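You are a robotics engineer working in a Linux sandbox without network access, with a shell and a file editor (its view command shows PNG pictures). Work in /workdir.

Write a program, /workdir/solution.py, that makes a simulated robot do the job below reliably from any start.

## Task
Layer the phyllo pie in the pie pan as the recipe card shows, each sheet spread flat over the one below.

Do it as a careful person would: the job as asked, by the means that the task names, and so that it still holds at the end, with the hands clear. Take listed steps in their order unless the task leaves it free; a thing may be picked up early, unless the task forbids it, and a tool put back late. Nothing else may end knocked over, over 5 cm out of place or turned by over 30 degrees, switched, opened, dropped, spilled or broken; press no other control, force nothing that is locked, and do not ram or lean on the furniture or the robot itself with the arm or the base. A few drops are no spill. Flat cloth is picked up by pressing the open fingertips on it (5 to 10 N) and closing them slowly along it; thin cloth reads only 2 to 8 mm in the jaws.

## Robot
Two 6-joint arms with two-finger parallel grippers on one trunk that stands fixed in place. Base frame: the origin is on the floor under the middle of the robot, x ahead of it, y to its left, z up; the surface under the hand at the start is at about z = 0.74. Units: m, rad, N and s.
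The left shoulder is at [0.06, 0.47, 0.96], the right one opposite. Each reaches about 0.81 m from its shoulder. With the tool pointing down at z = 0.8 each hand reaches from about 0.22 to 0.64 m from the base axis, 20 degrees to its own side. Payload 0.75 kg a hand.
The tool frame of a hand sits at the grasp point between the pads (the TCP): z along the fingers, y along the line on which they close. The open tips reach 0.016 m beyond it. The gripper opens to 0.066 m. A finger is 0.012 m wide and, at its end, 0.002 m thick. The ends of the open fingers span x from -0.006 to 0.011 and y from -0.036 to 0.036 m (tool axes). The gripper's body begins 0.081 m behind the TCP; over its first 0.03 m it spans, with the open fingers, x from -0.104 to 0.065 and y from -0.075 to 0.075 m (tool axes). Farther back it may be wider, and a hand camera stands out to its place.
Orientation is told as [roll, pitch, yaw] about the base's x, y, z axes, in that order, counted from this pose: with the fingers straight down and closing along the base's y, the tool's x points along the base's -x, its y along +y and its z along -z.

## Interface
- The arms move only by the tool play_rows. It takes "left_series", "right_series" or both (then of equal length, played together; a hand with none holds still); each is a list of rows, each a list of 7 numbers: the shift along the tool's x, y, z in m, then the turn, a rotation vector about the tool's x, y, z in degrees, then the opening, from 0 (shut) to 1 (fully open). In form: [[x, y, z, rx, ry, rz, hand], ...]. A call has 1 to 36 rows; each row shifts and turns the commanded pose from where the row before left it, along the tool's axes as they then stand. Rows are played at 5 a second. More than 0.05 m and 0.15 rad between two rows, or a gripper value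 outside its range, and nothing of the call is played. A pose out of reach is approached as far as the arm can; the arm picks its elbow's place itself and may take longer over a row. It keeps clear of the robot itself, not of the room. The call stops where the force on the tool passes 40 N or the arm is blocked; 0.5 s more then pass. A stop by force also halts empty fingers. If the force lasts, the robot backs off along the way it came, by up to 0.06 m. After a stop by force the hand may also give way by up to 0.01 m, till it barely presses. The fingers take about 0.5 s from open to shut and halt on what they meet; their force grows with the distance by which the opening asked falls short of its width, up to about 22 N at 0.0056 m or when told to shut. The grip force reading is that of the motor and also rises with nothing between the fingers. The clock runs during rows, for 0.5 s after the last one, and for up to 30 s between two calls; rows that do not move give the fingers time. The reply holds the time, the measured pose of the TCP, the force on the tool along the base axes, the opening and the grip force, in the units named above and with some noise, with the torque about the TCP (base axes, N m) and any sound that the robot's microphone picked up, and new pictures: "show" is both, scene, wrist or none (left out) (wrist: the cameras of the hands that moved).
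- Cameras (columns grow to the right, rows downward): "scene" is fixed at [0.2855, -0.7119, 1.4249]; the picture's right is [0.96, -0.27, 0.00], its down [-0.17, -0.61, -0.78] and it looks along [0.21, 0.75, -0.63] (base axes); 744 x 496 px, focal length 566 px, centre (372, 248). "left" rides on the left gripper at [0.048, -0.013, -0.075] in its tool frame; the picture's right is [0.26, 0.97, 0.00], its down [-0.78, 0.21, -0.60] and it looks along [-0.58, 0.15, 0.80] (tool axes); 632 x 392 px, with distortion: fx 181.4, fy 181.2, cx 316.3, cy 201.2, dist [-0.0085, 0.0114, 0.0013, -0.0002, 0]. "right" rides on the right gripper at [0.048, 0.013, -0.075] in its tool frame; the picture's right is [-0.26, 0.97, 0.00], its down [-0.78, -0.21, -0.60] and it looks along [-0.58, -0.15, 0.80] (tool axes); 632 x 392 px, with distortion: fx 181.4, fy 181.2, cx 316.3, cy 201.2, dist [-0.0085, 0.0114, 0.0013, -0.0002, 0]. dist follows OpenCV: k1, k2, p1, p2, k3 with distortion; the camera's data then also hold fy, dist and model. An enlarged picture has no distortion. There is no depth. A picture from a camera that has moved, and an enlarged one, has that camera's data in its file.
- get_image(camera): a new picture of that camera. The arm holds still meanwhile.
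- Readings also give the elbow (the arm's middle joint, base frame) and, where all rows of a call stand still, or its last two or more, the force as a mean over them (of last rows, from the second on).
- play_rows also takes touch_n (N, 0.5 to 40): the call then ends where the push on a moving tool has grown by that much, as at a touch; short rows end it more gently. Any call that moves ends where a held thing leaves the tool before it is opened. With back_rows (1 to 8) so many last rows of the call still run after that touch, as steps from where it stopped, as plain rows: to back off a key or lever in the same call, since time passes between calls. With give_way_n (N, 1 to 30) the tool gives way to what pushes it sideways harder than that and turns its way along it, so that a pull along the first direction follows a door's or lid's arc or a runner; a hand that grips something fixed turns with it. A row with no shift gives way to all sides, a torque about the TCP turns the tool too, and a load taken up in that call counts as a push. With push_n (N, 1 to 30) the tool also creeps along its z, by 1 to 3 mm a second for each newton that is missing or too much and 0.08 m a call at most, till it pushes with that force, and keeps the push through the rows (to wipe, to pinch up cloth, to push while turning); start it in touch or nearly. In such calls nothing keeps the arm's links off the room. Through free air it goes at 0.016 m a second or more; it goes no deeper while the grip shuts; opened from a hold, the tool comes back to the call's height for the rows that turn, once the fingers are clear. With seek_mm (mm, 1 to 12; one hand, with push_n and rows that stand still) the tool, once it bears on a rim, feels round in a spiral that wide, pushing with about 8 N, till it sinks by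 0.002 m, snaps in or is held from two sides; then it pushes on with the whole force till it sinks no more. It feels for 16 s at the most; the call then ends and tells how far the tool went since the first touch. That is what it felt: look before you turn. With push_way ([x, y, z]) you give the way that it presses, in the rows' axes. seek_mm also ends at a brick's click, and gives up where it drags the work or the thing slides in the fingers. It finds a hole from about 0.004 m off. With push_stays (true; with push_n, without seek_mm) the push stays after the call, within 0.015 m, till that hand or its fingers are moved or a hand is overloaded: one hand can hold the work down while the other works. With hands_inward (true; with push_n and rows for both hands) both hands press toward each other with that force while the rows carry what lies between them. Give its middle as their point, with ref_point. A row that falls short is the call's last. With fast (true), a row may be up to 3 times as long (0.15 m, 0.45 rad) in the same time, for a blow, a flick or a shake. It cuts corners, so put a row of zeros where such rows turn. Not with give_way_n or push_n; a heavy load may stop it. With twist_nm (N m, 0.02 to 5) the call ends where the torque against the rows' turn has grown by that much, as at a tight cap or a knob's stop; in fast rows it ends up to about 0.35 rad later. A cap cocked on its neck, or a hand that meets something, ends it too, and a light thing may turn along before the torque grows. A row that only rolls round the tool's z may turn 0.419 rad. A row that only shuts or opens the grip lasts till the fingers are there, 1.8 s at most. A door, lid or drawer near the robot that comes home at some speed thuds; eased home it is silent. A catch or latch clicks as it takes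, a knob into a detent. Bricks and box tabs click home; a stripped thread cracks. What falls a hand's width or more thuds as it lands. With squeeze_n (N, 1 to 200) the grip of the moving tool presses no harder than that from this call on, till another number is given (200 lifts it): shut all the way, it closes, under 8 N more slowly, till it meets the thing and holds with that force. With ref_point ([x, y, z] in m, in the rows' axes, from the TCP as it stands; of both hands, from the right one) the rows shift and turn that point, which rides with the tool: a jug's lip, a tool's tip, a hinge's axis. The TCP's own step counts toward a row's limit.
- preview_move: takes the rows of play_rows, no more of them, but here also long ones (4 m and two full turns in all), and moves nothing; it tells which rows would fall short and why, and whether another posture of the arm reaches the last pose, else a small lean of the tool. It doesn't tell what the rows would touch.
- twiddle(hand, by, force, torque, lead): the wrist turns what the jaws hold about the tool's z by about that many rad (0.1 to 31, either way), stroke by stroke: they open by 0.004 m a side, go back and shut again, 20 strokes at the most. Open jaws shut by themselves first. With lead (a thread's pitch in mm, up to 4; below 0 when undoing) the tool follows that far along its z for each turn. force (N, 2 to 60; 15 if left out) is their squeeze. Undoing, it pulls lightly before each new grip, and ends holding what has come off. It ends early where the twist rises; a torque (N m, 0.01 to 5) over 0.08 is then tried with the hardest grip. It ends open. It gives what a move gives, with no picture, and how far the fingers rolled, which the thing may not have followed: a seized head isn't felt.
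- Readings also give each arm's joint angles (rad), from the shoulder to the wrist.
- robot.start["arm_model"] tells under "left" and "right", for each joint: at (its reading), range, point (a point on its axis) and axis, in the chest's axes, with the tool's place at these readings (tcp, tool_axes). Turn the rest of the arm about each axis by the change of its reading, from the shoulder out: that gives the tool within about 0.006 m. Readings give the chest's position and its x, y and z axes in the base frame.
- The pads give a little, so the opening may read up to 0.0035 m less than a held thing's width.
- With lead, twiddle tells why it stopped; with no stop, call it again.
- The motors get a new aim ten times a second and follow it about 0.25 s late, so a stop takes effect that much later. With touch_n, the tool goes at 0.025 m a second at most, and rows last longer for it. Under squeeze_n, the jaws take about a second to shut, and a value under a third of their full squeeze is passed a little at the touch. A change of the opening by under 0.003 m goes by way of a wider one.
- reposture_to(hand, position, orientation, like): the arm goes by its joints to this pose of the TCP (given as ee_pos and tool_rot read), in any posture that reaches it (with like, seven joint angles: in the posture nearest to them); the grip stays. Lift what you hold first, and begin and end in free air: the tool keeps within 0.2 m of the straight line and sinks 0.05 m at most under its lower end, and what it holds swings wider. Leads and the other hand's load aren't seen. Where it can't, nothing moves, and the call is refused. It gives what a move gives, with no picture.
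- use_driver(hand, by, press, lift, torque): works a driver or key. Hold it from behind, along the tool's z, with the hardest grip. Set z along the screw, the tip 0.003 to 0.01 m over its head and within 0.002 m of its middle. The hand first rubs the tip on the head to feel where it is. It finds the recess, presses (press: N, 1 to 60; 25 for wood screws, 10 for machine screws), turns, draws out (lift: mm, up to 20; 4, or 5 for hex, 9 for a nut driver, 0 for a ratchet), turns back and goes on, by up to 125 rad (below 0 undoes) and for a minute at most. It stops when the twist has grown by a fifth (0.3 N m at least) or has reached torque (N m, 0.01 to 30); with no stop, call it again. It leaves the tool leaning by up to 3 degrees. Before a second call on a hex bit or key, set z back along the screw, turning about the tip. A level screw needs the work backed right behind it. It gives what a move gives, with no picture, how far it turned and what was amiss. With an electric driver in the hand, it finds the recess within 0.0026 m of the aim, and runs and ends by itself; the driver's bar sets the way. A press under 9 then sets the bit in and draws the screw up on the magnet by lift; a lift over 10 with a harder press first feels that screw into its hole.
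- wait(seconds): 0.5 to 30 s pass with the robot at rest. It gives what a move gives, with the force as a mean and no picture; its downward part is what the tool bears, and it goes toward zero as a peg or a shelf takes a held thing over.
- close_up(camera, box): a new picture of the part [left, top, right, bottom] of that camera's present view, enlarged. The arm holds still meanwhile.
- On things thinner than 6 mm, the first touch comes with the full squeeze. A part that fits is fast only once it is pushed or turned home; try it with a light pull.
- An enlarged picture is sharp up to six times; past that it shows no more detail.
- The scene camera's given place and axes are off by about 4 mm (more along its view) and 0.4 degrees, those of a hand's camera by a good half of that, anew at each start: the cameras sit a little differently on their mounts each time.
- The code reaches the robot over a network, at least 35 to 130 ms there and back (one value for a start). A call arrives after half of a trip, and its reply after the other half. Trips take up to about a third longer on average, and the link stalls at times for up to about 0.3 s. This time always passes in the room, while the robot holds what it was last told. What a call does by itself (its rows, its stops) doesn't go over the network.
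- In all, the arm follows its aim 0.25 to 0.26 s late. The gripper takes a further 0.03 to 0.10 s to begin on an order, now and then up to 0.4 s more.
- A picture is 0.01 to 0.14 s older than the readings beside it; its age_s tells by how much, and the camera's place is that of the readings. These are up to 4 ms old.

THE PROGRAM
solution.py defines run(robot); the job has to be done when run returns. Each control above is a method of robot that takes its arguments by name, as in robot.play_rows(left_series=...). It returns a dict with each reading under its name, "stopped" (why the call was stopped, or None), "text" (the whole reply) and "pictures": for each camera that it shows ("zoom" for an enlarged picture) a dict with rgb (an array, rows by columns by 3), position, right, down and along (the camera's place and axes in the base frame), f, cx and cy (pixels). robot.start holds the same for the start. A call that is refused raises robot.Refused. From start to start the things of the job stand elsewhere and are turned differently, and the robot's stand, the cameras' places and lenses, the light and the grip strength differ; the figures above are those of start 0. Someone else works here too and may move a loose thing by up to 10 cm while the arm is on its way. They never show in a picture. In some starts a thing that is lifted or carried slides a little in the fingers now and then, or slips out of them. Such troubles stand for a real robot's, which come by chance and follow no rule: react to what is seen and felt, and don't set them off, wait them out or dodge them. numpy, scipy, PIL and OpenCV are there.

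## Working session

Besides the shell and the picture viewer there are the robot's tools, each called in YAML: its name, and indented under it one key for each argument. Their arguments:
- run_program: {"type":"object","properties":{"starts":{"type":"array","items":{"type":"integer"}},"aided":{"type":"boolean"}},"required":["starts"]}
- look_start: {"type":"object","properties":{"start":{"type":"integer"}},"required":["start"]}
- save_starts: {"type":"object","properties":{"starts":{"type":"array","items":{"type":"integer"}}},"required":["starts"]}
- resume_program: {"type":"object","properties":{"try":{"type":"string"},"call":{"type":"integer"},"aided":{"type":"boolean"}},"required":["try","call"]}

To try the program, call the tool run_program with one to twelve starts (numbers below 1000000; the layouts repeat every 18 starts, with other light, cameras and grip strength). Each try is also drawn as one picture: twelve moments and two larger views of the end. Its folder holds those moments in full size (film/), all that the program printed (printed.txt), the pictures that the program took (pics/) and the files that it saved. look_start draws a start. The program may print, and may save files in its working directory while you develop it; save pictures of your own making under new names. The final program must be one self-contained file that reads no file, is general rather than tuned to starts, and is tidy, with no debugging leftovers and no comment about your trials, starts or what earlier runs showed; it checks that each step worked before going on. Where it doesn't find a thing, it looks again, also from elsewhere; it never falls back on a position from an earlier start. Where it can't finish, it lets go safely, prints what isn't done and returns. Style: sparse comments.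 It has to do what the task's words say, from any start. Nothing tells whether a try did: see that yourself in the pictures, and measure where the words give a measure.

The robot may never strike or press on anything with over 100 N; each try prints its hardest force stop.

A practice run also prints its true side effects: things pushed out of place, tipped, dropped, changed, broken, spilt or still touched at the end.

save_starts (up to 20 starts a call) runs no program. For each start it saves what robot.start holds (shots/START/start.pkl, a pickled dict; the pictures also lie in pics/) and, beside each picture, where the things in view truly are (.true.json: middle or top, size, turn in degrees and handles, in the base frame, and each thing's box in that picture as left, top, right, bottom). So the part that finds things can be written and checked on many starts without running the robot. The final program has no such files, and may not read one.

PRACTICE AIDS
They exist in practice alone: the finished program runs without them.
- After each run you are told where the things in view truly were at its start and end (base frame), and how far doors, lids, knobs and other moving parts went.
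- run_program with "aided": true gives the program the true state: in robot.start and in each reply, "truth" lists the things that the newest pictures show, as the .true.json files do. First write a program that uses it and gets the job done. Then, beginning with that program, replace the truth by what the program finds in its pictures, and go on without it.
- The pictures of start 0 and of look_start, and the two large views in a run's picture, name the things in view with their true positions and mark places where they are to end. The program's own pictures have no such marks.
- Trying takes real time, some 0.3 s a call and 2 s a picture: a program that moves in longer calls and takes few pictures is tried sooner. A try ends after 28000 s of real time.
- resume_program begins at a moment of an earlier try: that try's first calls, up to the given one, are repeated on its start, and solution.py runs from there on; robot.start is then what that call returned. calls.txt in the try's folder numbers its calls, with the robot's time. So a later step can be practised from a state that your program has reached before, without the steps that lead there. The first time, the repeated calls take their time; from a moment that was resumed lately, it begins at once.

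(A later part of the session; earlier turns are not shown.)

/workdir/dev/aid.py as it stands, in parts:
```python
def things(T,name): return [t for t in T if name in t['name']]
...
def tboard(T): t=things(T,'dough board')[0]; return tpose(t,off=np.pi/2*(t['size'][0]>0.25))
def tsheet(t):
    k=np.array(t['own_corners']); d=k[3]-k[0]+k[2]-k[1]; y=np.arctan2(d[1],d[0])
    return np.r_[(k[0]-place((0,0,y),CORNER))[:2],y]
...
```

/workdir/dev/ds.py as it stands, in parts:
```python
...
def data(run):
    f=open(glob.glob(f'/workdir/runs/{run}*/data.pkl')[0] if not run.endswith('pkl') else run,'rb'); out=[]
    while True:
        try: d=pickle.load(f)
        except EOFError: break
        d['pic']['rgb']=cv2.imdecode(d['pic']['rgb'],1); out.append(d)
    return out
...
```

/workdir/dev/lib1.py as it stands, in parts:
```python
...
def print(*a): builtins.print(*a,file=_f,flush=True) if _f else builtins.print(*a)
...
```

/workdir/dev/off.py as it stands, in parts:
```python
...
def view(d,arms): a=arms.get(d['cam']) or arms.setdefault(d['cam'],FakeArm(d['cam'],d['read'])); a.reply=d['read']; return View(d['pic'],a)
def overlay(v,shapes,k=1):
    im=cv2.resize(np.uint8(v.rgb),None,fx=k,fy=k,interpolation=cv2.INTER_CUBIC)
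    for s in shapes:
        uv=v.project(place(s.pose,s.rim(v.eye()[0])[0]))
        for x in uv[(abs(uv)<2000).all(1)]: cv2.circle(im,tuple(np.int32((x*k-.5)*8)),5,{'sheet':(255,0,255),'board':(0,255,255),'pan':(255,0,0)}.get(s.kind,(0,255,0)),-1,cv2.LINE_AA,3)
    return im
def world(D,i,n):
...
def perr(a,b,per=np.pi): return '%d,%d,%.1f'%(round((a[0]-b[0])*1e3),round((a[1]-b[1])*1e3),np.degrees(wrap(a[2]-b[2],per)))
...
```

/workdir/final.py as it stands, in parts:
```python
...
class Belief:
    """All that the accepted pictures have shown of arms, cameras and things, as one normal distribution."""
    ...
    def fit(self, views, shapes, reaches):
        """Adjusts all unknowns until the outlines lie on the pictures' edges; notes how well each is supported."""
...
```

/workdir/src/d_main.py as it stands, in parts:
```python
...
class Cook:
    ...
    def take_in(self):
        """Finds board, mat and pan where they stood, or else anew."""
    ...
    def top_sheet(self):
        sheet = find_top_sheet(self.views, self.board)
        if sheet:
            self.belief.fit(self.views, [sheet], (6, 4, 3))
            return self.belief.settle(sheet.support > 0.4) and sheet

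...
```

View /tmp/m.png

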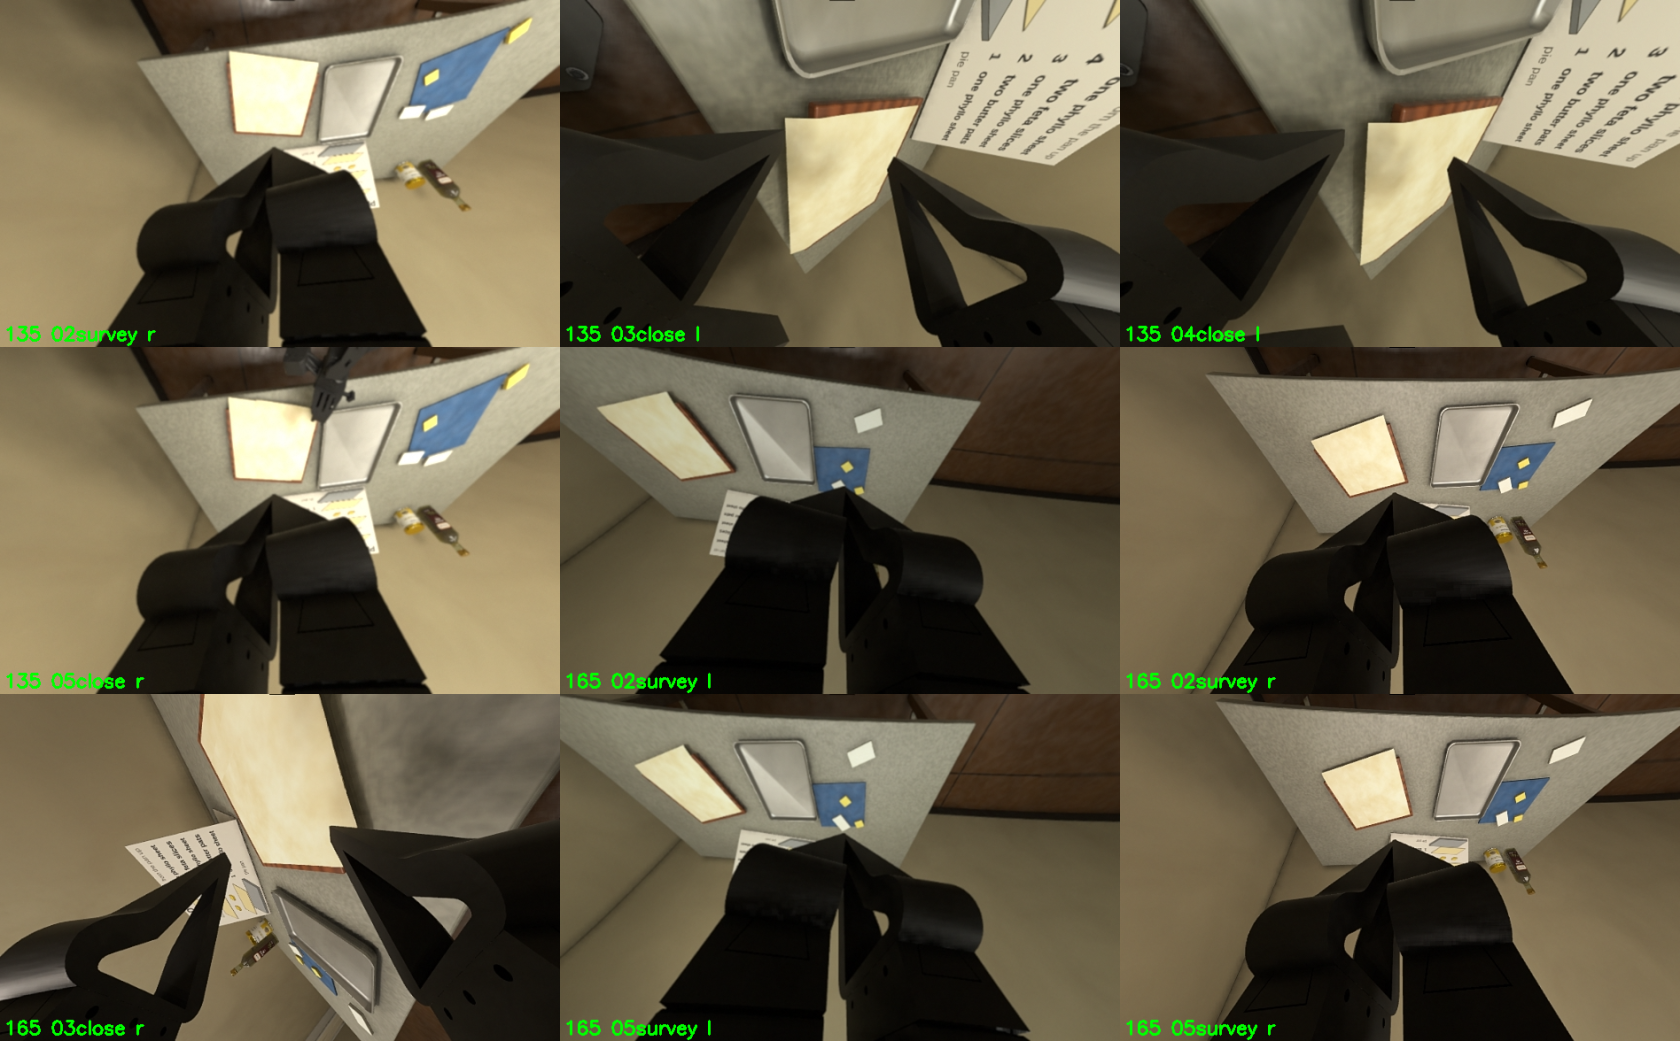

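```bash
cd /workdir; export OMP_NUM_THREADS=1; cat > dev/q1.py <<'E'
exec(open('/workdir/dev/off.py').read()); exec(open('/workdir/src/d_main.py').read())
D=data('052_start135'); ims=[cv2.resize(d['pic']['rgb'][30:190,200:460],None,fx=3,fy=3,interpolation=cv2.INTER_CUBIC) for d in D[10:12]]
D=data('052_start165'); arms={}; cook=Cook.__new__(Cook); cook.belief=Belief(); cook.room=None
for i in(3,5): cook.views=[view(x,arms) for x in D[i:i+2]]; cook.take_in()
T=world(D,5,165); sh=cook.top_sheet(); t=max([tsheet(t) for t in things(T,'sheet')],key=lambda p:p[1])
print('sheet',perr(sh.pose,t),'board',perr(cook.board.pose,tboard(T)),'offs',np.degrees(arms['right'].offsets.value[:6]),arms['right'].offsets.value[6:]*1e3)
v=view(D[7],arms); ims.append(overlay(v,[sh]+cook.room)); S=cook.belief.fit([v],[sh]+cook.room,(30,15,8,4)); ims.append(overlay(v,[sh]+cook.room))
print(S*100,'sheet',perr(sh.pose,t),'moved',(sh.pose-sh.guess)*1e3,'view',np.degrees(v.value[:3]),v.value[3:]*1e3,'offs',np.degrees(arms['right'].offsets.value[:6]),arms['right'].offsets.value[6:]*1e3)
mont(ims,2,700)
E
python dev/q1.py; grep -h "look s" runs/04[2]_*/rows.txt runs/051_*/rows.txt runs/039_*/rows.txt runs/038_*/rows.txt| sed 's/.*\] *\[//; s/\]//' | awk '{print int(sqrt($1*$1+$2*$2+$3*$3)+.5)}' | sort -n | uniq -c | tr '\n' ';'
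```

```text
sheet 11,-51,-1.5 board -1,-2,-1.4 offs [ 0.3  0.1  0.3  0.6  0.1 -2.9] [-0.7 -0.7  0.2]
[[91.7 87.   0.   0. ]] sheet -2,0,-1.2 moved [-13.3  51.8   4. ] view [-0.3 -0.2 -0.1] [-0.  -0.4  0.3] offs [-0.4  0.1  0.1  1.   0.2 -3.8] [-0.  -0.2 -0.2]
     67 0;    163 1;     44 2;      1 3;
```

View /tmp/m.png

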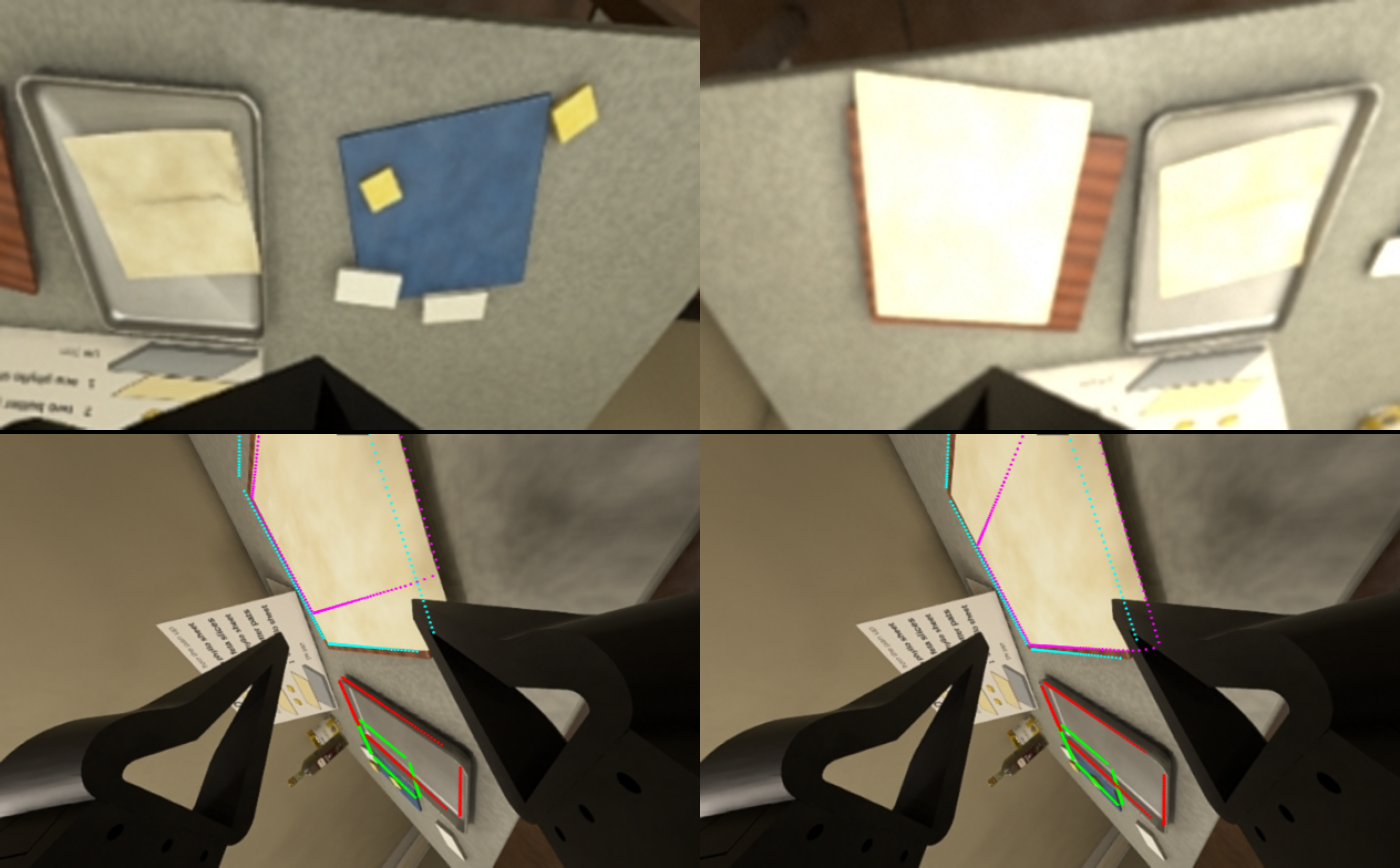

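```bash
cd /workdir && ls && wc -l src/*.py && cat src/a_core.py
```

```text
MUJOCO_LOG.TXT
__pycache__
dev
final.py
pics
runs
shots
solution.py
src
start0
tab.py
  288 src/a_core.py
  440 src/b_see.py
  183 src/c_plan.py
  285 src/d_main.py
 1196 total
"""Layers the phyllo pie: each sheet is taken by a corner and drawn into the pan."""
from collections import namedtuple
from contextlib import suppress
from functools import partial
from itertools import permutations, product

import cv2
import numpy as np
from scipy.interpolate import PchipInterpolator
from scipy.linalg import block_diag
from scipy.ndimage import gaussian_filter1d, maximum_filter, maximum_filter1d, minimum_filter1d
from scipy.spatial.transform import Rotation

rad, norm = np.radians, np.linalg.norm
UP = np.array([0., 0., 1.])
POINT_DOWN = np.diag([-1., 1., -1.])

TABLE, RIM, PAN_FLOOR, BOARD_TOP = 0.74, 0.764, 0.744, 0.77
PAN, BOARD, SHEET = (0.29, 0.225), (0.23, 0.27), (0.242, 0.178)
SIZES = {'pan': (0.284, 0.219, RIM - TABLE), 'board': (*BOARD, 0.015), 'sheet': (*SHEET, 0.001), 'mat': (0.2, 0.2, 0.008),
         'butter': (0.034, 0.034, 0.010), 'feta': (0.078, 0.046, 0.011)}
RECIPE = ('sheet', 'butter', 'sheet', 'feta', 'sheet')

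SHOULDER = {'left': np.array([0.06, 0.47, 0.96]), 'right': np.array([0.06, -0.47, 0.96])}
SIDE, OTHER = {'left': 1, 'right': -1}, {'left': 'right', 'right': 'left'}
UPPER_ARM, FOREARM, WRIST, ELBOW_SET = 0.3059, 0.300, 0.1997, 0.197
OFFSET_DOUBT = np.r_[rad((1.5, 1.2, 1.2, 3, 2, 2)), 0.003, 0.003, 0.003]
JAW, TIP = 0.066, 0.016
STAND_FRONT, STAND_TOP = 0.172, 0.83


# ---------------------------------------------------------------- geometry

def turn(vector):
    return Rotation.from_rotvec(vector).as_matrix()


def turn_of(R):
    return Rotation.from_matrix(R).as_rotvec()


def yawed(angle):
    return turn(angle * UP)


def unit(v):
    return v / norm(v, axis=-1, keepdims=True)


def dot(a, b):
    return (a * b).sum(-1)


def wrap(angle, period=2 * np.pi):
    return (angle + period / 2) % period - period / 2


def pointing(azimuth, pitch=0.):
    azimuth, pitch = np.broadcast_arrays(azimuth, pitch)
    return np.stack([np.cos(pitch) * np.cos(azimuth), np.cos(pitch) * np.sin(azimuth), -np.sin(pitch)], -1)


def bearing(v):
    return np.arctan2(v[..., 1], v[..., 0])


def frame(z, y):
    """Tool axes with this z, closing as nearly as possible along y."""
    y = unit(y - z * dot(y, z)[..., None])
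    return np.stack([np.cross(y, z), y, z], -1)


def facing(azimuth, pitch):
    """Tool axes with the fingertips level with each other."""
    return frame(pointing(azimuth, pitch), pointing(np.asarray(azimuth) + np.pi / 2))


def place(pose, points, z=0.):
    """Points given in the frame of a thing at pose (x, y, yaw), in the base frame."""
    points = np.asarray(points, float)
    if points.shape[-1] == 2:
        points = np.concatenate([points, np.zeros_like(points[..., :1])], -1)
    return points @ yawed(pose[2]).T + [pose[0], pose[1], z]


def local(pose, points):
    return (points - np.array([pose[0], pose[1], 0.])) @ yawed(pose[2])


def carried(pose, old, new):
    """Where a thing at pose gets to by the motion that takes old to new."""
    return np.r_[place(new, local(old, pose))[:2], pose[2] + new[2] - old[2]]


def within(pose, size, points, margin=0.):
    q = np.abs(local(pose, points))
    return (q[..., 0] < size[0] / 2 + margin) & (q[..., 1] < size[1] / 2 + margin)


def joints(side, p, R):
    """Joint angles (shoulder to wrist) and the wrist's distance from the shoulder."""
    d = p - WRIST * R[..., 2] - SHOULDER[side]
    far = norm(d, axis=-1)
    r = np.clip(far, 0.05, UPPER_ARM + FOREARM - 1e-4)
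    azimuth, polar = np.arctan2(d[..., 1], d[..., 0]), np.arccos(d[..., 2] / far)
    upper = polar - np.arccos((UPPER_ARM ** 2 + r * r - FOREARM ** 2) / (2 * UPPER_ARM * r))
    fore = polar + np.arccos((FOREARM ** 2 + r * r - UPPER_ARM ** 2) / (2 * FOREARM * r))
    M = np.swapaxes(facing(azimuth, fore - np.pi / 2), -1, -2) @ R
    s, q2 = -SIDE[side], upper - ELBOW_SET
    return np.stack([s * azimuth, q2, fore - q2, s * np.arctan2(M[..., 1, 2], M[..., 0, 2]),
                     np.arccos(np.clip(M[..., 2, 2], -1, 1)), s * np.arctan2(M[..., 2, 1], -M[..., 2, 0])], -1), far


def strain(side, p, R):
    """How far a pose lies beyond the arm's comfortable range; zero inside it."""
    q, far = joints(side, p, R)
    q = np.degrees(q)
    over = [(far - 0.592) / 0.005, (0.21 - far) / 0.005, (q[..., 1] - 66) / 3, (12 - q[..., 4]) / 4,
            (q[..., 4] - 119) / 3, (abs(q[..., 3]) - 150) / 8, (abs(q[..., 5]) - 160) / 5]
    return np.clip(over, 0, None).sum(0)


def levers(side, p, R):
    """How the hand turns and shifts with each joint, and with a shift along its own axes."""
    q, shoulder, wrist = joints(side, p, R)[0], SHOULDER[side], p - WRIST * R[:, 2]
    azimuth = -SIDE[side] * q[0]
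    elbow = shoulder + UPPER_ARM * pointing(azimuth, q[1] + ELBOW_SET - np.pi / 2)
    hinge, forearm = pointing(azimuth + np.pi / 2), unit(wrist - elbow)
    axes = np.array([UP, hinge, hinge, forearm, turn(-SIDE[side] * q[3] * forearm) @ hinge, R[:, 2]])
    shifts = np.cross(axes, p - np.array([shoulder, shoulder, elbow, wrist, wrist, wrist]))
    return np.block([[axes.T, np.zeros((3, 3))], [shifts.T, R]])


def reachable(side, p, R, limit=0.598):
    d = p - WRIST * R[:, 2] - SHOULDER[side]
    bend = np.arccos(d[2] / norm(d)) - ELBOW_SET - rad(68.5)
    limit = min(limit, (UPPER_ARM + FOREARM) * np.cos(max(bend, 0.)))
    return p - unit(d) * max(0., norm(d) - limit)


def shell(*spans):
    axes = [np.linspace(a, b, int((b - a) / 0.018) + 2) for a, b in spans]
    grid = np.stack(np.meshgrid(*axes), -1).reshape(-1, 3)
    return grid[((grid == grid.min(0)) | (grid == grid.max(0))).any(1)]


PALM = np.vstack([shell((-.02, .02), (-.075, .075), (-.1, -.071)), shell((.03, .064), (-.024, .024), (-.094, -.071)),
                  shell((-.116, -.03), (-.025, .025), (-.138, -.093)), shell((-.03, .03), (-.03, .03), (-.22, -.1))])


def hand_points(width):
    fingers = [(a * min(.006 + .33 * t, .027), b * (width / 2 + c * min(.002 + .42 * t, .026)), TIP - t)
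               for t in np.linspace(0, .085, 11) for a in (-1, 1) for b in (-1, 1) for c in (0, 1)]
    return np.vstack([PALM, fingers])


# ---------------------------------------------------------------- arms

class Unknown:
    """Numbers to be found from pictures; guess and spread (a covariance) tell what is known beforehand."""

    def __init__(self, guess, spread):
        self.value = self.guess = np.array(guess, float)
        self.spread = spread


class Arm:
    """Moves one hand through true poses, making up for the offsets, sag and friction of its joints."""

    def __init__(self, robot, side):
        self.robot, self.side, self.reply = robot, side, robot.start
        self.opening, self.white = min(1., self.width / JAW), None
        self.resync()
        # The offsets turn the hand by degrees, but hardly shift it while it points down.
        shifts = levers(side, *self.goal)[3:] / 0.004
        self.offsets = Unknown(np.zeros(9), np.linalg.inv(np.diag(OFFSET_DOUBT ** -2) + shifts.T @ shifts))
        self.seen_from, self.rest = self.goal[0], np.zeros(6)

    @property
    def width(self):
        return self.reply[self.side + '_width']

    @property
    def borne(self):
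        return self.reply[self.side + '_ft_force'][2]

    def reading(self):
        R = Rotation.from_euler('xyz', self.reply[self.side + '_tool_rot']).as_matrix() @ POINT_DOWN
        return np.array(self.reply[self.side + '_ee_pos'], float), R

    def rest_at(self, p):
        """The error that the offsets left unexplained at the last look, which holds only near that place."""
        return self.rest * np.exp(-(norm(p - self.seen_from) / 0.12) ** 2)

    def error(self, p, R):
        return levers(self.side, p, R) @ self.offsets.value + self.rest_at(p)

    def truly(self, pose):
        error = self.error(*pose)
        return pose[0] + error[3:], turn(error[:3]) @ pose[1]

    def as_read(self, p, R):
        pose = p, R
        for _ in range(2):
            error = self.error(*pose)
            pose = p - error[3:], turn(-error[:3]) @ R
        return reachable(self.side, *pose), pose[1]

    def pose(self):
        return self.truly(self.reading())

    def true_goal(self):
        return self.truly(self.goal)

    def resync(self):
        self.goal = self.command = self.reading()
        self.lift, self.trim = np.zeros(2), np.zeros(3)

    def aim(self, p, R, before, lift):
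        q = joints(self.side, p, R)[0]
        shoulder, azimuth = SHOULDER[self.side], -SIDE[self.side] * q[0]
        out, axis = pointing(azimuth), pointing(azimuth - np.pi / 2)
        elbow = shoulder + UPPER_ARM * pointing(azimuth, q[1] + ELBOW_SET - np.pi / 2)
        weight = p - 0.1 * R[:, 2]
        sag = rad([3.5 * (weight - shoulder) @ out, 3.8 * (weight - elbow) @ out]).clip(1e-3)
        lift = np.clip(lift - 8 * (q - before)[1:3] / sag, 0, 1)
        for centre, angle in ((elbow, lift[1] * sag[1]), (shoulder, lift[0] * sag[0])):
            T = turn(angle * axis)
            p, R = centre + T @ (p - centre), T @ R
        return reachable(self.side, p + self.trim, R, 0.601), R, q, lift

    def rows(self, path, step, swing):
        (p, R), (pc, Rc), opening, lift = self.goal, self.command, self.opening, self.lift
        q, out = joints(self.side, p, R)[0], []
        for p1, R1, *rest in path:
            p1, R1 = self.as_read(p1, R1)
            opening1, change = rest[0] if rest else opening, turn_of(R.T @ R1)
            count = int(np.ceil(max(norm(p1 - p) / step, norm(change) / swing, abs(opening1 - opening) / 0.2, 1)))
            for t in np.arange(1, count + 1) / count:
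                Rg = R @ turn(change * t)
                pg = reachable(self.side, p + (p1 - p) * t, Rg)
                grip = float(np.clip(opening + (opening1 - opening) * t, 0, 1))
                pn, Rn, q, lift = self.aim(pg, Rg, q, lift)
                d, r = pn - pc, turn_of(Rc.T @ Rn)
                parts = int(np.ceil(max(norm(d) / 0.048, norm(r) / 0.145, 1e-9)))
                for _ in range(parts):
                    row = [float(x) for x in (*(Rc.T @ d / parts), *np.degrees(r / parts), grip)]
                    pc, Rc = pc + d / parts, Rc @ turn(r / parts)
                    out.append((row, (pg, Rg), (pc, Rc), lift))
            p, R, opening = p1, R1, opening1
        return out

    def play(self, rows, **options):
        self.reply = self.robot.play_rows(**{self.side + '_series': rows}, **options)

    def move(self, path, step=0.025, swing=0.11, learn=0., **options):
        """Follows (position, axes[, opening]) poses; False where the hand did not get through."""
        rows = self.rows(path, step, swing)
        for i in range(0, len(rows), 36):
            part = rows[i:i + 36]
            self.play([r[0] for r in part], **options)
            row, self.goal, self.command, self.lift = part[-1]
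            self.opening = row[6]
            miss = self.reading()[0] - self.goal[0]
            if self.reply['stopped'] or norm(miss) > 0.035 or 'out of reach' in self.reply['text']:
                self.resync()
                return False
        if learn and norm(miss) < 0.015:
            trim = self.trim - learn * miss
            self.trim = trim * min(1., 0.012 / max(norm(trim), 1e-9))
        return True

    def grip(self, opening, rows=3, **options):
        self.opening = float(opening)
        self.play([[0.] * 6 + [self.opening]] * rows, **options)

    def jump(self, p, R):
        """Goes through free air by the joints."""
        p, R = self.as_read(p, R)
        like = np.insert(joints(self.side, p, R)[0], 2, 0.)
        orientation = Rotation.from_matrix(R @ POINT_DOWN).as_euler('xyz')
        self.reply = self.robot.reposture_to(hand=self.side, position=p.tolist(), orientation=orientation.tolist(),
                                             like=like.tolist())
        self.resync()
        if self.reply['stopped']:
            return False
        self.goal = self.command = (p, R)
        return True
```

```bash
cd /workdir && cat src/b_see.py
```

```text
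# ---------------------------------------------------------------- seeing

# The fingers' silhouettes in the left camera, in focal lengths from the picture's centre.
SHUT_FINGERS = [[(-1.2, 1.2), (-.68, .35), (-.6, 0), (-.47, -.16), (-.3, -.13), (.03, -.23), (.52, .05), (.8, .08),
                 (.93, .38), (1.2, 1.2)]]
OPEN_FINGERS = [[(-1.8, -.38), (-1.1, -.27), (-.31, -.3), (-.3, -.22), (-.95, 1.2), (-1.8, 1.2)],
                [(.29, -.04), (.33, -.14), (1., .2), (1.4, .25), (1.8, .5), (1.8, 1.2), (.5, 1.2)]]

VIEW_DOUBT, SHAPE_DRIFT, EDGE_WEIGHT = np.repeat([0.012, 0.002], 3), np.array([0.001, 0.001, 0.004]), 0.09


def sample(image, uv):
    uv = np.float32(uv - 0.5)
    flat = uv.reshape(-1, uv.shape[-2], 2)
    return cv2.remap(image, flat, None, cv2.INTER_LINEAR).reshape(uv.shape[:-1] + image.shape[2:])


def ramp(value, low, high):
    return np.clip((value - low) / (high - low), 0, 1)


def hues(rgb):
    """Brightness, redness and yellowness of colours given relative to the table's."""
    r, g, b = np.moveaxis(rgb + 0.04, -1, 0)
    return g - 0.04, np.log(r / g), np.log(g / b)


def gold(rgb):
    return 1.4 * rgb[..., 1] - rgb[..., 2]


def likeness(kind, rgb):
    light, red, yellow = hues(rgb)
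    if kind == 'sheet':
        return ramp(light, 1.1, 1.3) * ramp(yellow, 0.03, 0.08) * ramp(yellow, 0.38, 0.28)
    if kind == 'board':
        return ramp(red, 0.12, 0.24) * ramp(yellow, 0.6, 0.45)
    if kind == 'mat':
        return ramp(red + yellow, -0.2, -0.45)
    if kind == 'butter':
        return ramp(yellow, 0.13, 0.25) * ramp(red, 0.35, 0.25) * ramp(light, 0.3, 0.5)
    return ramp(light, 1.1, 1.45) * ramp(yellow, 0.13, 0.07)


class View(Unknown):
    """A picture; unknown is the error (turn about the TCP, then shift) of its camera beyond the arm's offsets."""

    def __init__(self, picture, arm):
        self.picture, self.arm = picture, arm
        self.rgb = cv2.GaussianBlur(np.asarray(picture['rgb'], np.float32), (0, 0), 0.6)
        self.position = np.array(picture['position'], float)
        self.axes = np.array([picture[k] for k in ('right', 'down', 'along')], float)
        self.focal = np.array([picture['f'], picture.get('fy', picture['f'])])
        self.centre = np.array([picture['cx'], picture['cy']])
        self.pivot, self.levers = arm.reading()[0], levers(arm.side, *arm.reading())
        super().__init__(arm.rest_at(self.pivot), np.diag(VIEW_DOUBT ** 2))
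        free = np.ones(self.rgb.shape[:2], np.uint8)
        for finger in (SHUT_FINGERS if arm.width < 0.01 else OPEN_FINGERS):
            cv2.fillPoly(free, [np.int32(np.array(finger) * (SIDE[arm.side], 1) * self.focal + self.centre)], 0)
        self.free = cv2.erode(free, np.ones((7, 7)), borderValue=0).astype(np.float32)
        if arm.white is None:
            rgb, seen = self.look_at(place((0.48, 0, 0), square(0.45, 0.01)[27:63], TABLE), 1.)
            arm.white = np.median(rgb[seen], 0)

    def eye(self):
        error = self.levers @ self.arm.offsets.value + self.value
        T = turn(error[:3])
        return self.pivot + error[3:] + T @ (self.position - self.pivot), self.axes @ T.T

    def project(self, points):
        position, axes = self.eye()
        d = (points - position) @ axes.T
        xy = d[..., :2] / np.maximum(d[..., 2:], 0.3 * norm(d, axis=-1, keepdims=True))
        k1, k2, p1, p2, k3 = self.picture.get('dist', (0,) * 5)
        x, y, r = xy[..., 0], xy[..., 1], dot(xy, xy)
        s = 1 + r * (k1 + r * (k2 + r * k3))
        bent = np.stack([x * s + 2 * p1 * x * y + p2 * (r + 2 * x * x),
                         y * s + p1 * (r + 2 * y * y) + 2 * p2 * x * y], -1)
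        return bent * self.focal + self.centre

    def colours(self, uv, white=None):
        raw = sample(self.rgb, uv)
        rgb = raw / (self.arm.white if white is None else white)
        # Where red and green are overexposed, they are guessed from blue as if it were dough.
        guess = np.minimum(rgb[..., 2:], 1.47) * np.float32((1.1, 1.09, 1))
        return rgb + ramp(raw, 247, 254) * (guess - rgb).clip(0), sample(self.free, uv) > 0.99

    def look_at(self, points, white=None):
        """Colours at these points and whether they are in sight."""
        return self.colours(self.project(points), white)


class Shape(Unknown):
    """A flat rectangular thing at pose (x, y, yaw), lying on another shape or on the table."""

    def __init__(self, kind, pose, on=None):
        super().__init__(pose, np.diag(np.square((0.05, 0.05, 0.3))))
        self.kind, self.on, self.support = kind, on, 0.
        self.at_pan = on is not None and on.kind == 'pan'
        self.size, self.thickness = np.array(SIZES[kind][:2]), SIZES[kind][2]

    @property
    def pose(self):
        return self.value

    def outline(self, spacing=0.005):
        points, normals = [], []
        margin = {'pan': 0.025, 'board': 0.012, 'mat': 0.012}.get(self.kind, 0.004)
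        for axis in (0, 1):
            half = self.size[1 - axis] / 2 - margin
            along = np.linspace(-half, half, max(int(2 * half / spacing), 10))
            for normal in (np.eye(2)[axis], -np.eye(2)[axis]):
                points.append(normal * self.size / 2 + np.outer(along, np.eye(2)[1 - axis]))
                normals.append(np.tile(normal, (len(along), 1)))
        return np.vstack(points), np.vstack(normals)

    def underside(self, P):
        """Heights of the thing's underside at these points."""
        flat = np.zeros(P.shape[:-1])
        if self.on is None:
            return flat + (BOARD_TOP - self.thickness if self.kind == 'board' else TABLE)
        top, beyond = self.on.underside(P) + self.on.thickness, self.on.beyond
        if self.kind == 'sheet':
            return np.maximum(top - 13 * beyond(P).max(-1).clip(0) ** 2, TABLE)
        middle, corners = beyond(place(self.pose, (0, 0))), beyond(self.corners())
        edge, tipped = middle.argmax(), ramp(middle.max(), -0.002, 0.004)
        if corners.min(0).max() > -0.002:
            return flat + TABLE
        if self.at_pan and middle.max() < -0.004:
            leans = ramp(corners.max(), -0.004, 0.002)
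            return PAN_FLOOR + leans * (RIM - PAN_FLOOR) * (1 - beyond(P)[..., edge] / corners[:, edge].min())
        return top - tipped * self.on.thickness * beyond(P)[..., edge] / max(corners[:, edge].max(), 0.01)

    def top(self, P):
        """How low a fingertip can go at these points."""
        beyond = self.beyond(P).max(-1)
        return TABLE + self.thickness * ((beyond < 0.008) & ((beyond > -0.012) | (self.kind != 'pan')))

    def corners(self):
        return place(self.pose, self.size / 2 * [(1, 1), (1, -1), (-1, 1), (-1, -1)])

    def beyond(self, P):
        return abs(local(self.pose, P)[..., :2]) - self.size / 2

    def rim(self, eye):
        """Points of the outline as seen from eye, in the thing's own frame, and their outward normals."""
        points, normals = self.outline()
        P = place(self.pose, points)
        side_shows = dot(place((0, 0, self.pose[2]), normals), eye - P) > 0
        return np.c_[points, self.underside(P) + self.thickness * ~(side_shows & (self.kind in SOLID_COLOURED))], normals


SOLID_COLOURED = ('board', 'mat', 'butter')
FILLING_TOP, TINTS = 0.755, {'butter': 0.3, 'feta': -0.05}


def wall_shows(P, outward, eye):
    return dot(outward, eye - P) < 0.2 * (eye[2] - RIM)


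def edge_strength(shape, rgb):
    """How much each place along outward colour profiles looks like that thing's edge."""
    light, red, yellow = hues(rgb)
    if shape.kind == 'pan':
        return 5 * gaussian_filter1d(light, 1.5, order=1) * ramp(gaussian_filter1d(light, 1.5), 1.1, 0.9)
    light = rgb[..., 2] if shape.at_pan else light
    light = light / (light.mean(-1, keepdims=True) + 0.1)
    tint = {'board': red, 'mat': -(red + yellow) / 2, 'butter': gold(rgb) / 2}.get(shape.kind, light)
    return -5 * gaussian_filter1d(tint, 2., order=1)


def match(view, shape, covers, reach):
    """Finds the shape's edges within reach pixels of where they are expected."""
    eye = view.eye()[0]
    points, normals = shape.rim(eye)
    P, normals = place(shape.pose, points), place((0, 0, shape.pose[2]), normals)
    uv = view.project(P)
    along = view.project(P + 1e-3 * np.cross(UP, normals)) - uv
    across = unit(along[:, ::-1] * (1, -1) + 1e-9)
    across *= np.sign(dot(across, view.project(P + 1e-3 * normals) - uv))[:, None]
    offsets = np.arange(-reach - 2, reach + 2.1, 0.5)
    rgb, seen = view.colours(uv[:, None] + offsets[:, None] * across[:, None])
    seen = minimum_filter1d(seen, 7)
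    shown = seen[:, len(offsets) // 2] & (norm(along, axis=1) > 0.1) & (unit(eye - P)[:, 2] > 0.35)
    if shape.kind == 'pan':
        dough = likeness('sheet', rgb[:, len(offsets) // 2 - 4:len(offsets) // 2 + 1]).mean(1)
        shown &= wall_shows(P, normals, eye) & (dough < 0.4)
    if shape.kind == 'sheet':
        shown &= points[:, 1] > -SHEET[1] / 2 + 1e-3
    for cover in covers:
        through = P + (eye - P) * ((cover.underside(P) - P[:, 2]) / (eye[2] - P[:, 2]))[:, None]
        shown &= cover.beyond(through).max(-1) > 0.003
    strength = edge_strength(shape, rgb) * seen
    best = 4 + (strength * np.exp(-0.5 * (offsets / (1.5 * reach)) ** 2))[:, 4:-4].argmax(1)
    low, peak, high = (strength[np.arange(len(best)), best + i] for i in (-1, 0, 1))
    found = shown & (peak > 0.05) & (peak >= np.maximum(low, high))
    offset = offsets[best] + 0.25 * (high - low) / np.maximum(2 * peak - low - high, 1e-6)
    tolerance = np.maximum(2, 0.002 * view.focal[0] / norm(P - eye, axis=1))
    return points[found], across[found], (dot(uv, across) + offset)[found], tolerance[found], shown.sum()


class Belief:
    """All that the accepted pictures have shown of arms, cameras and things, as one normal distribution."""

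    def __init__(self):
        self.parts, self.spread, self.pending = [], np.zeros((0, 0)), None

    def fit(self, views, shapes, reaches):
        """Adjusts all unknowns until the outlines lie on the pictures' edges; notes how well each is supported."""
        parts = list(dict.fromkeys(self.parts + [view.arm.offsets for view in views] + views + shapes))
        ends = np.cumsum([len(part.guess) for part in parts])
        columns = {part: slice(end - len(part.guess), end) for part, end in zip(parts, ends)}
        spread = block_diag(self.spread, *(part.spread for part in parts[len(self.parts):]))
        for shape in shapes:
            spread[columns[shape], columns[shape]] += np.diag(SHAPE_DRIFT ** 2)
        prior = np.linalg.inv(spread)

        def misses(view, shape, points, across, target, *_):
            """The edges' misses in pixels, and how they change with the unknowns."""
            P = place(shape.pose, points)
            miss, *moved = (dot(view.project(P + step), across) - target for step in 1e-4 * np.eye(4, 3, -1))
            slope, slopes = (np.array(moved) - miss).T / 1e-4, np.zeros((len(miss), ends[-1]))
            slopes[:, columns[view]] = -np.c_[np.cross(P - view.pivot, slope), slope]
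            slopes[:, columns[view.arm.offsets]] = slopes[:, columns[view]] @ view.levers
            slopes[:, columns[shape]] = np.c_[slope[:, :2], np.cross(P - place(shape.pose, (0, 0)), slope)[:, 2]]
            return miss, slopes

        for reach in reaches:
            matches = [(view, shape, *match(view, shape, [s for s in shapes if s.on is shape], reach))
                       for view in views for shape in shapes]
            for scale in np.maximum(0.7, reach * np.array([0.5, 0.25, 0.12])):
                miss, slopes = map(np.concatenate, zip(*(misses(*m) for m in matches)))
                weighted = slopes.T * EDGE_WEIGHT / (1 + (miss / scale) ** 2)
                away = np.concatenate([part.value - part.guess for part in parts])
                known = prior + weighted @ slopes
                step = np.linalg.solve(known, prior @ away + weighted @ miss)
                for part in parts:
                    part.value = part.value - step[columns[part]]
        self.pending = parts, known
        counts = np.reshape([((abs(misses(*m)[0]) < m[-2]).sum(), m[-1]) for m in matches], (len(views), -1, 2))
        for shape, (hits, shown) in zip(shapes, counts.sum(0)):
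            shape.support = hits / (shown + 5)
        return counts[..., 0] / (counts[..., 1] + 5)

    def settle(self, good):
        """Takes the last fit over if it is good, else forgets it."""
        parts, known = self.pending
        for part in parts:
            part.value = part.guess = part.value if good else part.guess
        if good:
            self.parts, self.spread = parts, np.linalg.inv(known)
        return good


def square(half, cell):
    steps = np.arange(-half, half, cell) + cell / 2
    return np.stack(np.meshgrid(steps, steps, indexing='ij'), -1)


def mean_over(image, size, cell):
    return cv2.blur(np.float32(image), tuple(int(s / cell / 2) * 2 + 1 for s in size[::-1]),
                    borderType=cv2.BORDER_REPLICATE)


def patch_score(views, kind, P, cell):
    """How well a rectangle around each point has the thing's colour while its surroundings do not."""
    size, scores = np.array(SIZES[kind][:2]), []
    outer = size + size[1] / 3
    share = size.prod() / outer.prod()
    for view in views:
        rgb, seen = view.look_at(P)
        mask, sure = likeness(kind, rgb) * seen, 1.
        if kind == 'board':
            mask, sure = np.maximum(mask, likeness('sheet', rgb)), ramp(mean_over(mask, size, cell), -0.02, 0.03)
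        mask = np.where(seen, mask, 0.4)
        inside = mean_over(mask, size, cell)
        scores.append(sure * (inside - 0.7 * (mean_over(mask, outer, cell) - share * inside) / (1 - share)))
    return np.max(scores, 0)


def outline_score(views, kind, P, cell, on_dough=False):
    """How well all four edges of the thing show around each point."""
    sights, size, total = [(view.eye()[0], *view.look_at(P)) for view in views], SIZES[kind], 1.
    for axis, sign in product((0, 1), (1, -1)):
        edges, weights = 0.03, 0.1
        for eye, rgb, seen in sights:
            light, red, yellow = hues(rgb)
            seen = minimum_filter1d(seen, 5, axis)
            if kind == 'pan':
                floor, wall, outside = (np.roll(light, k * sign, axis) + 0.01 for k in (6, 2, -3))
                inner = wall_shows(P, sign * unit(P.take(1, axis) - P.take(0, axis))[0], eye)
                bright, dark = np.where(inner, (light, wall), (floor, outside))
                edge = ramp(bright / dark, 1.05, 1.25) * ramp(dark, 1., 0.8) * (abs(red + yellow) < 0.25)
                edge = maximum_filter1d(edge, 3, axis)
                seen &= np.roll(likeness('sheet', rgb), sign, axis) < 0.5
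            else:
                tint = gold(rgb) if kind == 'butter' else np.where(yellow < 0.2, np.log(light + 0.05), -3)
                if on_dough:
                    tint = 1.5 * yellow if kind == 'butter' else 2.5 * np.log(rgb[..., 2] + 0.05)
                edge = sum(share * ramp(np.roll(tint, k * sign, axis) - np.roll(tint, -k * sign, axis), 0.05, 0.35)
                           for k, share in ((3, 0.7), (1, 0.3)))
            edges, weights = edges + edge * seen, weights + seen
        line = mean_over(edges / weights, np.roll((cell, 0.8 * size[1 - axis]), axis), cell)
        total = total * np.roll(line, -sign * round(size[axis] / 2 / cell), axis).clip(0.02)
    return total ** 0.25


def search(score_of, views, kind, z, centre, distance, cell, yaws, avoid=()):
    """Places within that distance of centre where a thing of this kind seems to lie, as (score, pose), best first."""
    found, (length, width, _) = [], SIZES[kind]
    grid = square(distance + length / 2 + 0.015, cell)
    for yaw in yaws:
        P = place((*centre[:2], yaw), grid, z)
        score = score_of(views, kind, P, cell)
        score[(P[..., 0] < 0.22) | (P[..., 0] > 0.76) | (norm(grid, axis=-1) > distance)] = 0
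        for shape in avoid:
            score[shape.beyond(P).max(-1) < 0.3 * width] = 0
        peaks = np.argwhere((score == maximum_filter(score, 9)) & (score > 0.25))
        found += [(float(score[i, j]), np.r_[P[i, j, :2], yaw]) for i, j in peaks]
    best = []
    for score, pose in sorted(found, key=lambda f: -f[0]):
        if all(norm(pose[:2] - other[:2]) > (0.015 if kind == 'pan' else 0.9 * width) for _, other in best):
            best.append((score, pose))
    return best


def fan(middle, half, step):
    return middle + rad(np.arange(-half, half + 1, step))


def well_supported(supports, pan):
    """Whether both cameras see board and mat where they are thought to be, and the pan shows."""
    return supports[:, :2].min() > 0.3 and supports[:, :2].mean() > 0.55 and pan.support > 0.3


def find_pan(views, boards, known=None):
    """The known pan if it still seems to stand where it stood, else the likeliest; None if none is seen."""
    found = search(outline_score, views, 'pan', RIM, (0.48, 0.05), 0.27, 0.003, fan(0, 21, 3), boards)
    if known and any(norm((pose - known.pose)[:2]) < 0.018 and score > 0.6 * found[0][0] for score, pose in found):
        return known
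    return Shape('pan', found[0][1]) if found else None


def has_shifted(pan, before, after):
    """Whether the pan's rim differs between two pictures from one place, where no dark arm hides it."""
    points, normals = pan.outline()
    P = place(pan.pose, points[:, None] + normals[:, None] * np.arange(-0.03, 0.015, 0.003)[:, None], RIM)
    (old, seen), (new, _) = ((rgb[..., 1], seen) for rgb, seen in (before.look_at(P), after.look_at(P)))
    clear = seen.all(1) & (new.min(1) > 0.8 * old.min(1).clip(max=0.7))
    alike = dot(*(unit(light[clear] - light[clear].mean(1, keepdims=True) + 1e-6) for light in (old, new)))
    return (alike < 0.6).sum() > 0.25 * (clear.sum() + 10)


def find_room(belief, views):
    """Board, mat and pan, sought all over the table; None if one is not seen."""
    for lean in 0.035 * np.vstack([np.zeros(6), np.eye(2, 6), -np.eye(2, 6)]):
        views[0].value, views[1].value = lean, -lean
        found = [search(patch_score, views, 'board', BOARD_TOP, (0.48, -0.22), 0.3, 0.006, fan(0, 36, 6)),
                 search(patch_score, views, 'mat', TABLE, (0.48, 0.3), 0.3, 0.006, fan(0, 42, 6))]
        if not all(found):
            continue
        room = [Shape(kind, best[0][1]) for kind, best in zip(('board', 'mat'), found)]
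        belief.fit(views, room, (25, 14, 8, 4))
        pan = find_pan(views, room)
        if belief.settle(pan and well_supported(belief.fit(views, room + [pan], (4, 4, 3)), pan) and pan.support > 0.5):
            return room + [pan]


def coverage(views, kind, P):
    """How much each of these points looks like that kind of thing; nan where no camera sees it."""
    sights = [view.look_at(P) for view in views]
    count = sum(seen.astype(float) for _, seen in sights)
    return sum(likeness(kind, rgb) * seen for rgb, seen in sights) / np.where(count, count, np.nan)


def find_top_sheet(views, board):
    """The uppermost sheet of the shingled pile, which is the leftmost."""
    grid = square(0.16, 0.002)[50:110]
    covered = np.nan_to_num(coverage(views[-1:], 'sheet', place(board.pose, grid, BOARD_TOP))).mean(0) > 0.5
    if covered.sum() * 0.002 < 0.7 * SHEET[1]:
        return None
    middle = place(board.pose, (-0.019, grid[0, covered, 1].max() - SHEET[1] / 2))
    return Shape('sheet', (*middle[:2], board.pose[2]), board)


def swivel(view, sheet):
    """By how much the sheet has been turned about its near left corner, judged by its left edge."""
    angle, aside, along = np.meshgrid(fan(0, 16, 0.5), np.arange(-0.006, 0.007, 0.001), np.arange(0.1, 0.235, 0.003))
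    sights = []
    for side in (-0.003, 0.003):
        P = place(sheet.pose, CORNER + np.stack([along, along * np.tan(angle) + aside + side], -1))
        sights.append(view.look_at(P + sheet.underside(P)[..., None] * UP))
    (inner, seen), (outer, _) = sights
    edge = (seen * (inner - outer)[..., 1].clip(0) / inner[..., 1].clip(1) * likeness('sheet', inner)).mean(-1)
    return angle[..., 0].flat[edge.argmax()] if edge.max() > 0.1 else 0.


def filling_near(view, item, distance):
    """The (score, pose) of a filling like this one within that distance of it."""
    z = item.underside(item.corners()).mean() + item.thickness if item.at_pan else TABLE + 0.013
    found = search(partial(outline_score, on_dough=item.at_pan), [view], item.kind, z, item.pose, distance, 0.0015,
                   fan(0, 42 if item.kind == 'butter' else 87, 6))
    return found[0] if found and found[0][0] > 0.45 else None


def find_fillings(view, kind, mat, avoid):
    """Fillings of this kind on the mat or the table, surest first."""
    rough = search(patch_score, [view], kind, TABLE + 0.013, (0.48, 0.3), 0.38, 0.004, rad((0, 45, 90, 135)), avoid)
    found = filter(None, (filling_near(view, Shape(kind, pose, mat), 0.025) for _, pose in rough[:8]))
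    fillings = []
    for _, pose in sorted(found, key=lambda f: -f[0]):
        if all(norm(pose[:2] - other.pose[:2]) > 0.03 for other in fillings):
            fillings.append(Shape(kind, pose, mat))
    return fillings


def stands_out(views, kind, pose, pan):
    """Whether what lies at this pose is bright and has the filling's tint, as against the nearest dough in the pan."""
    def seen_hues(centre, points):
        sights = [view.look_at(place(centre, points, FILLING_TOP)) for view in views]
        return hues(np.concatenate([rgb[seen] for rgb, seen in sights]))

    dough = seen_hues(pan.pose, local(pan.pose, pose)[:2].clip((-0.06, -0.03), (0.06, 0.03)) + square(0.06, 0.005))[2]
    light, _, yellow = np.median(seen_hues(pose, square(0.35, 0.07) * SIZES[kind][:2]), 1)
    return light > 1.05 and (yellow - np.percentile(dough, 65)) / TINTS[kind] > 1


def fillings_at_pan(views, kind, pan):
    """The fillings of this kind that lie open on the dough, or at the rim."""
    found = search(partial(outline_score, on_dough=True), views, kind, FILLING_TOP, pan.pose, 0.2, 0.002,
                   fan(0, 40 if kind == 'butter' else 85, 10))
    return [Shape(kind, pose, pan) for score, pose in found
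            if score > 0.55 and within(pan.pose, PAN, pose, 0.03) and stands_out(views, kind, pose, pan)]


def filled(views, pan, level):
    """The share of a sheet's place in the pan that shows dough."""
    return np.mean(coverage(views, 'sheet', place(pan.pose, square(0.1, 0.005)[:, 6:34], level)) > 0.25)
```

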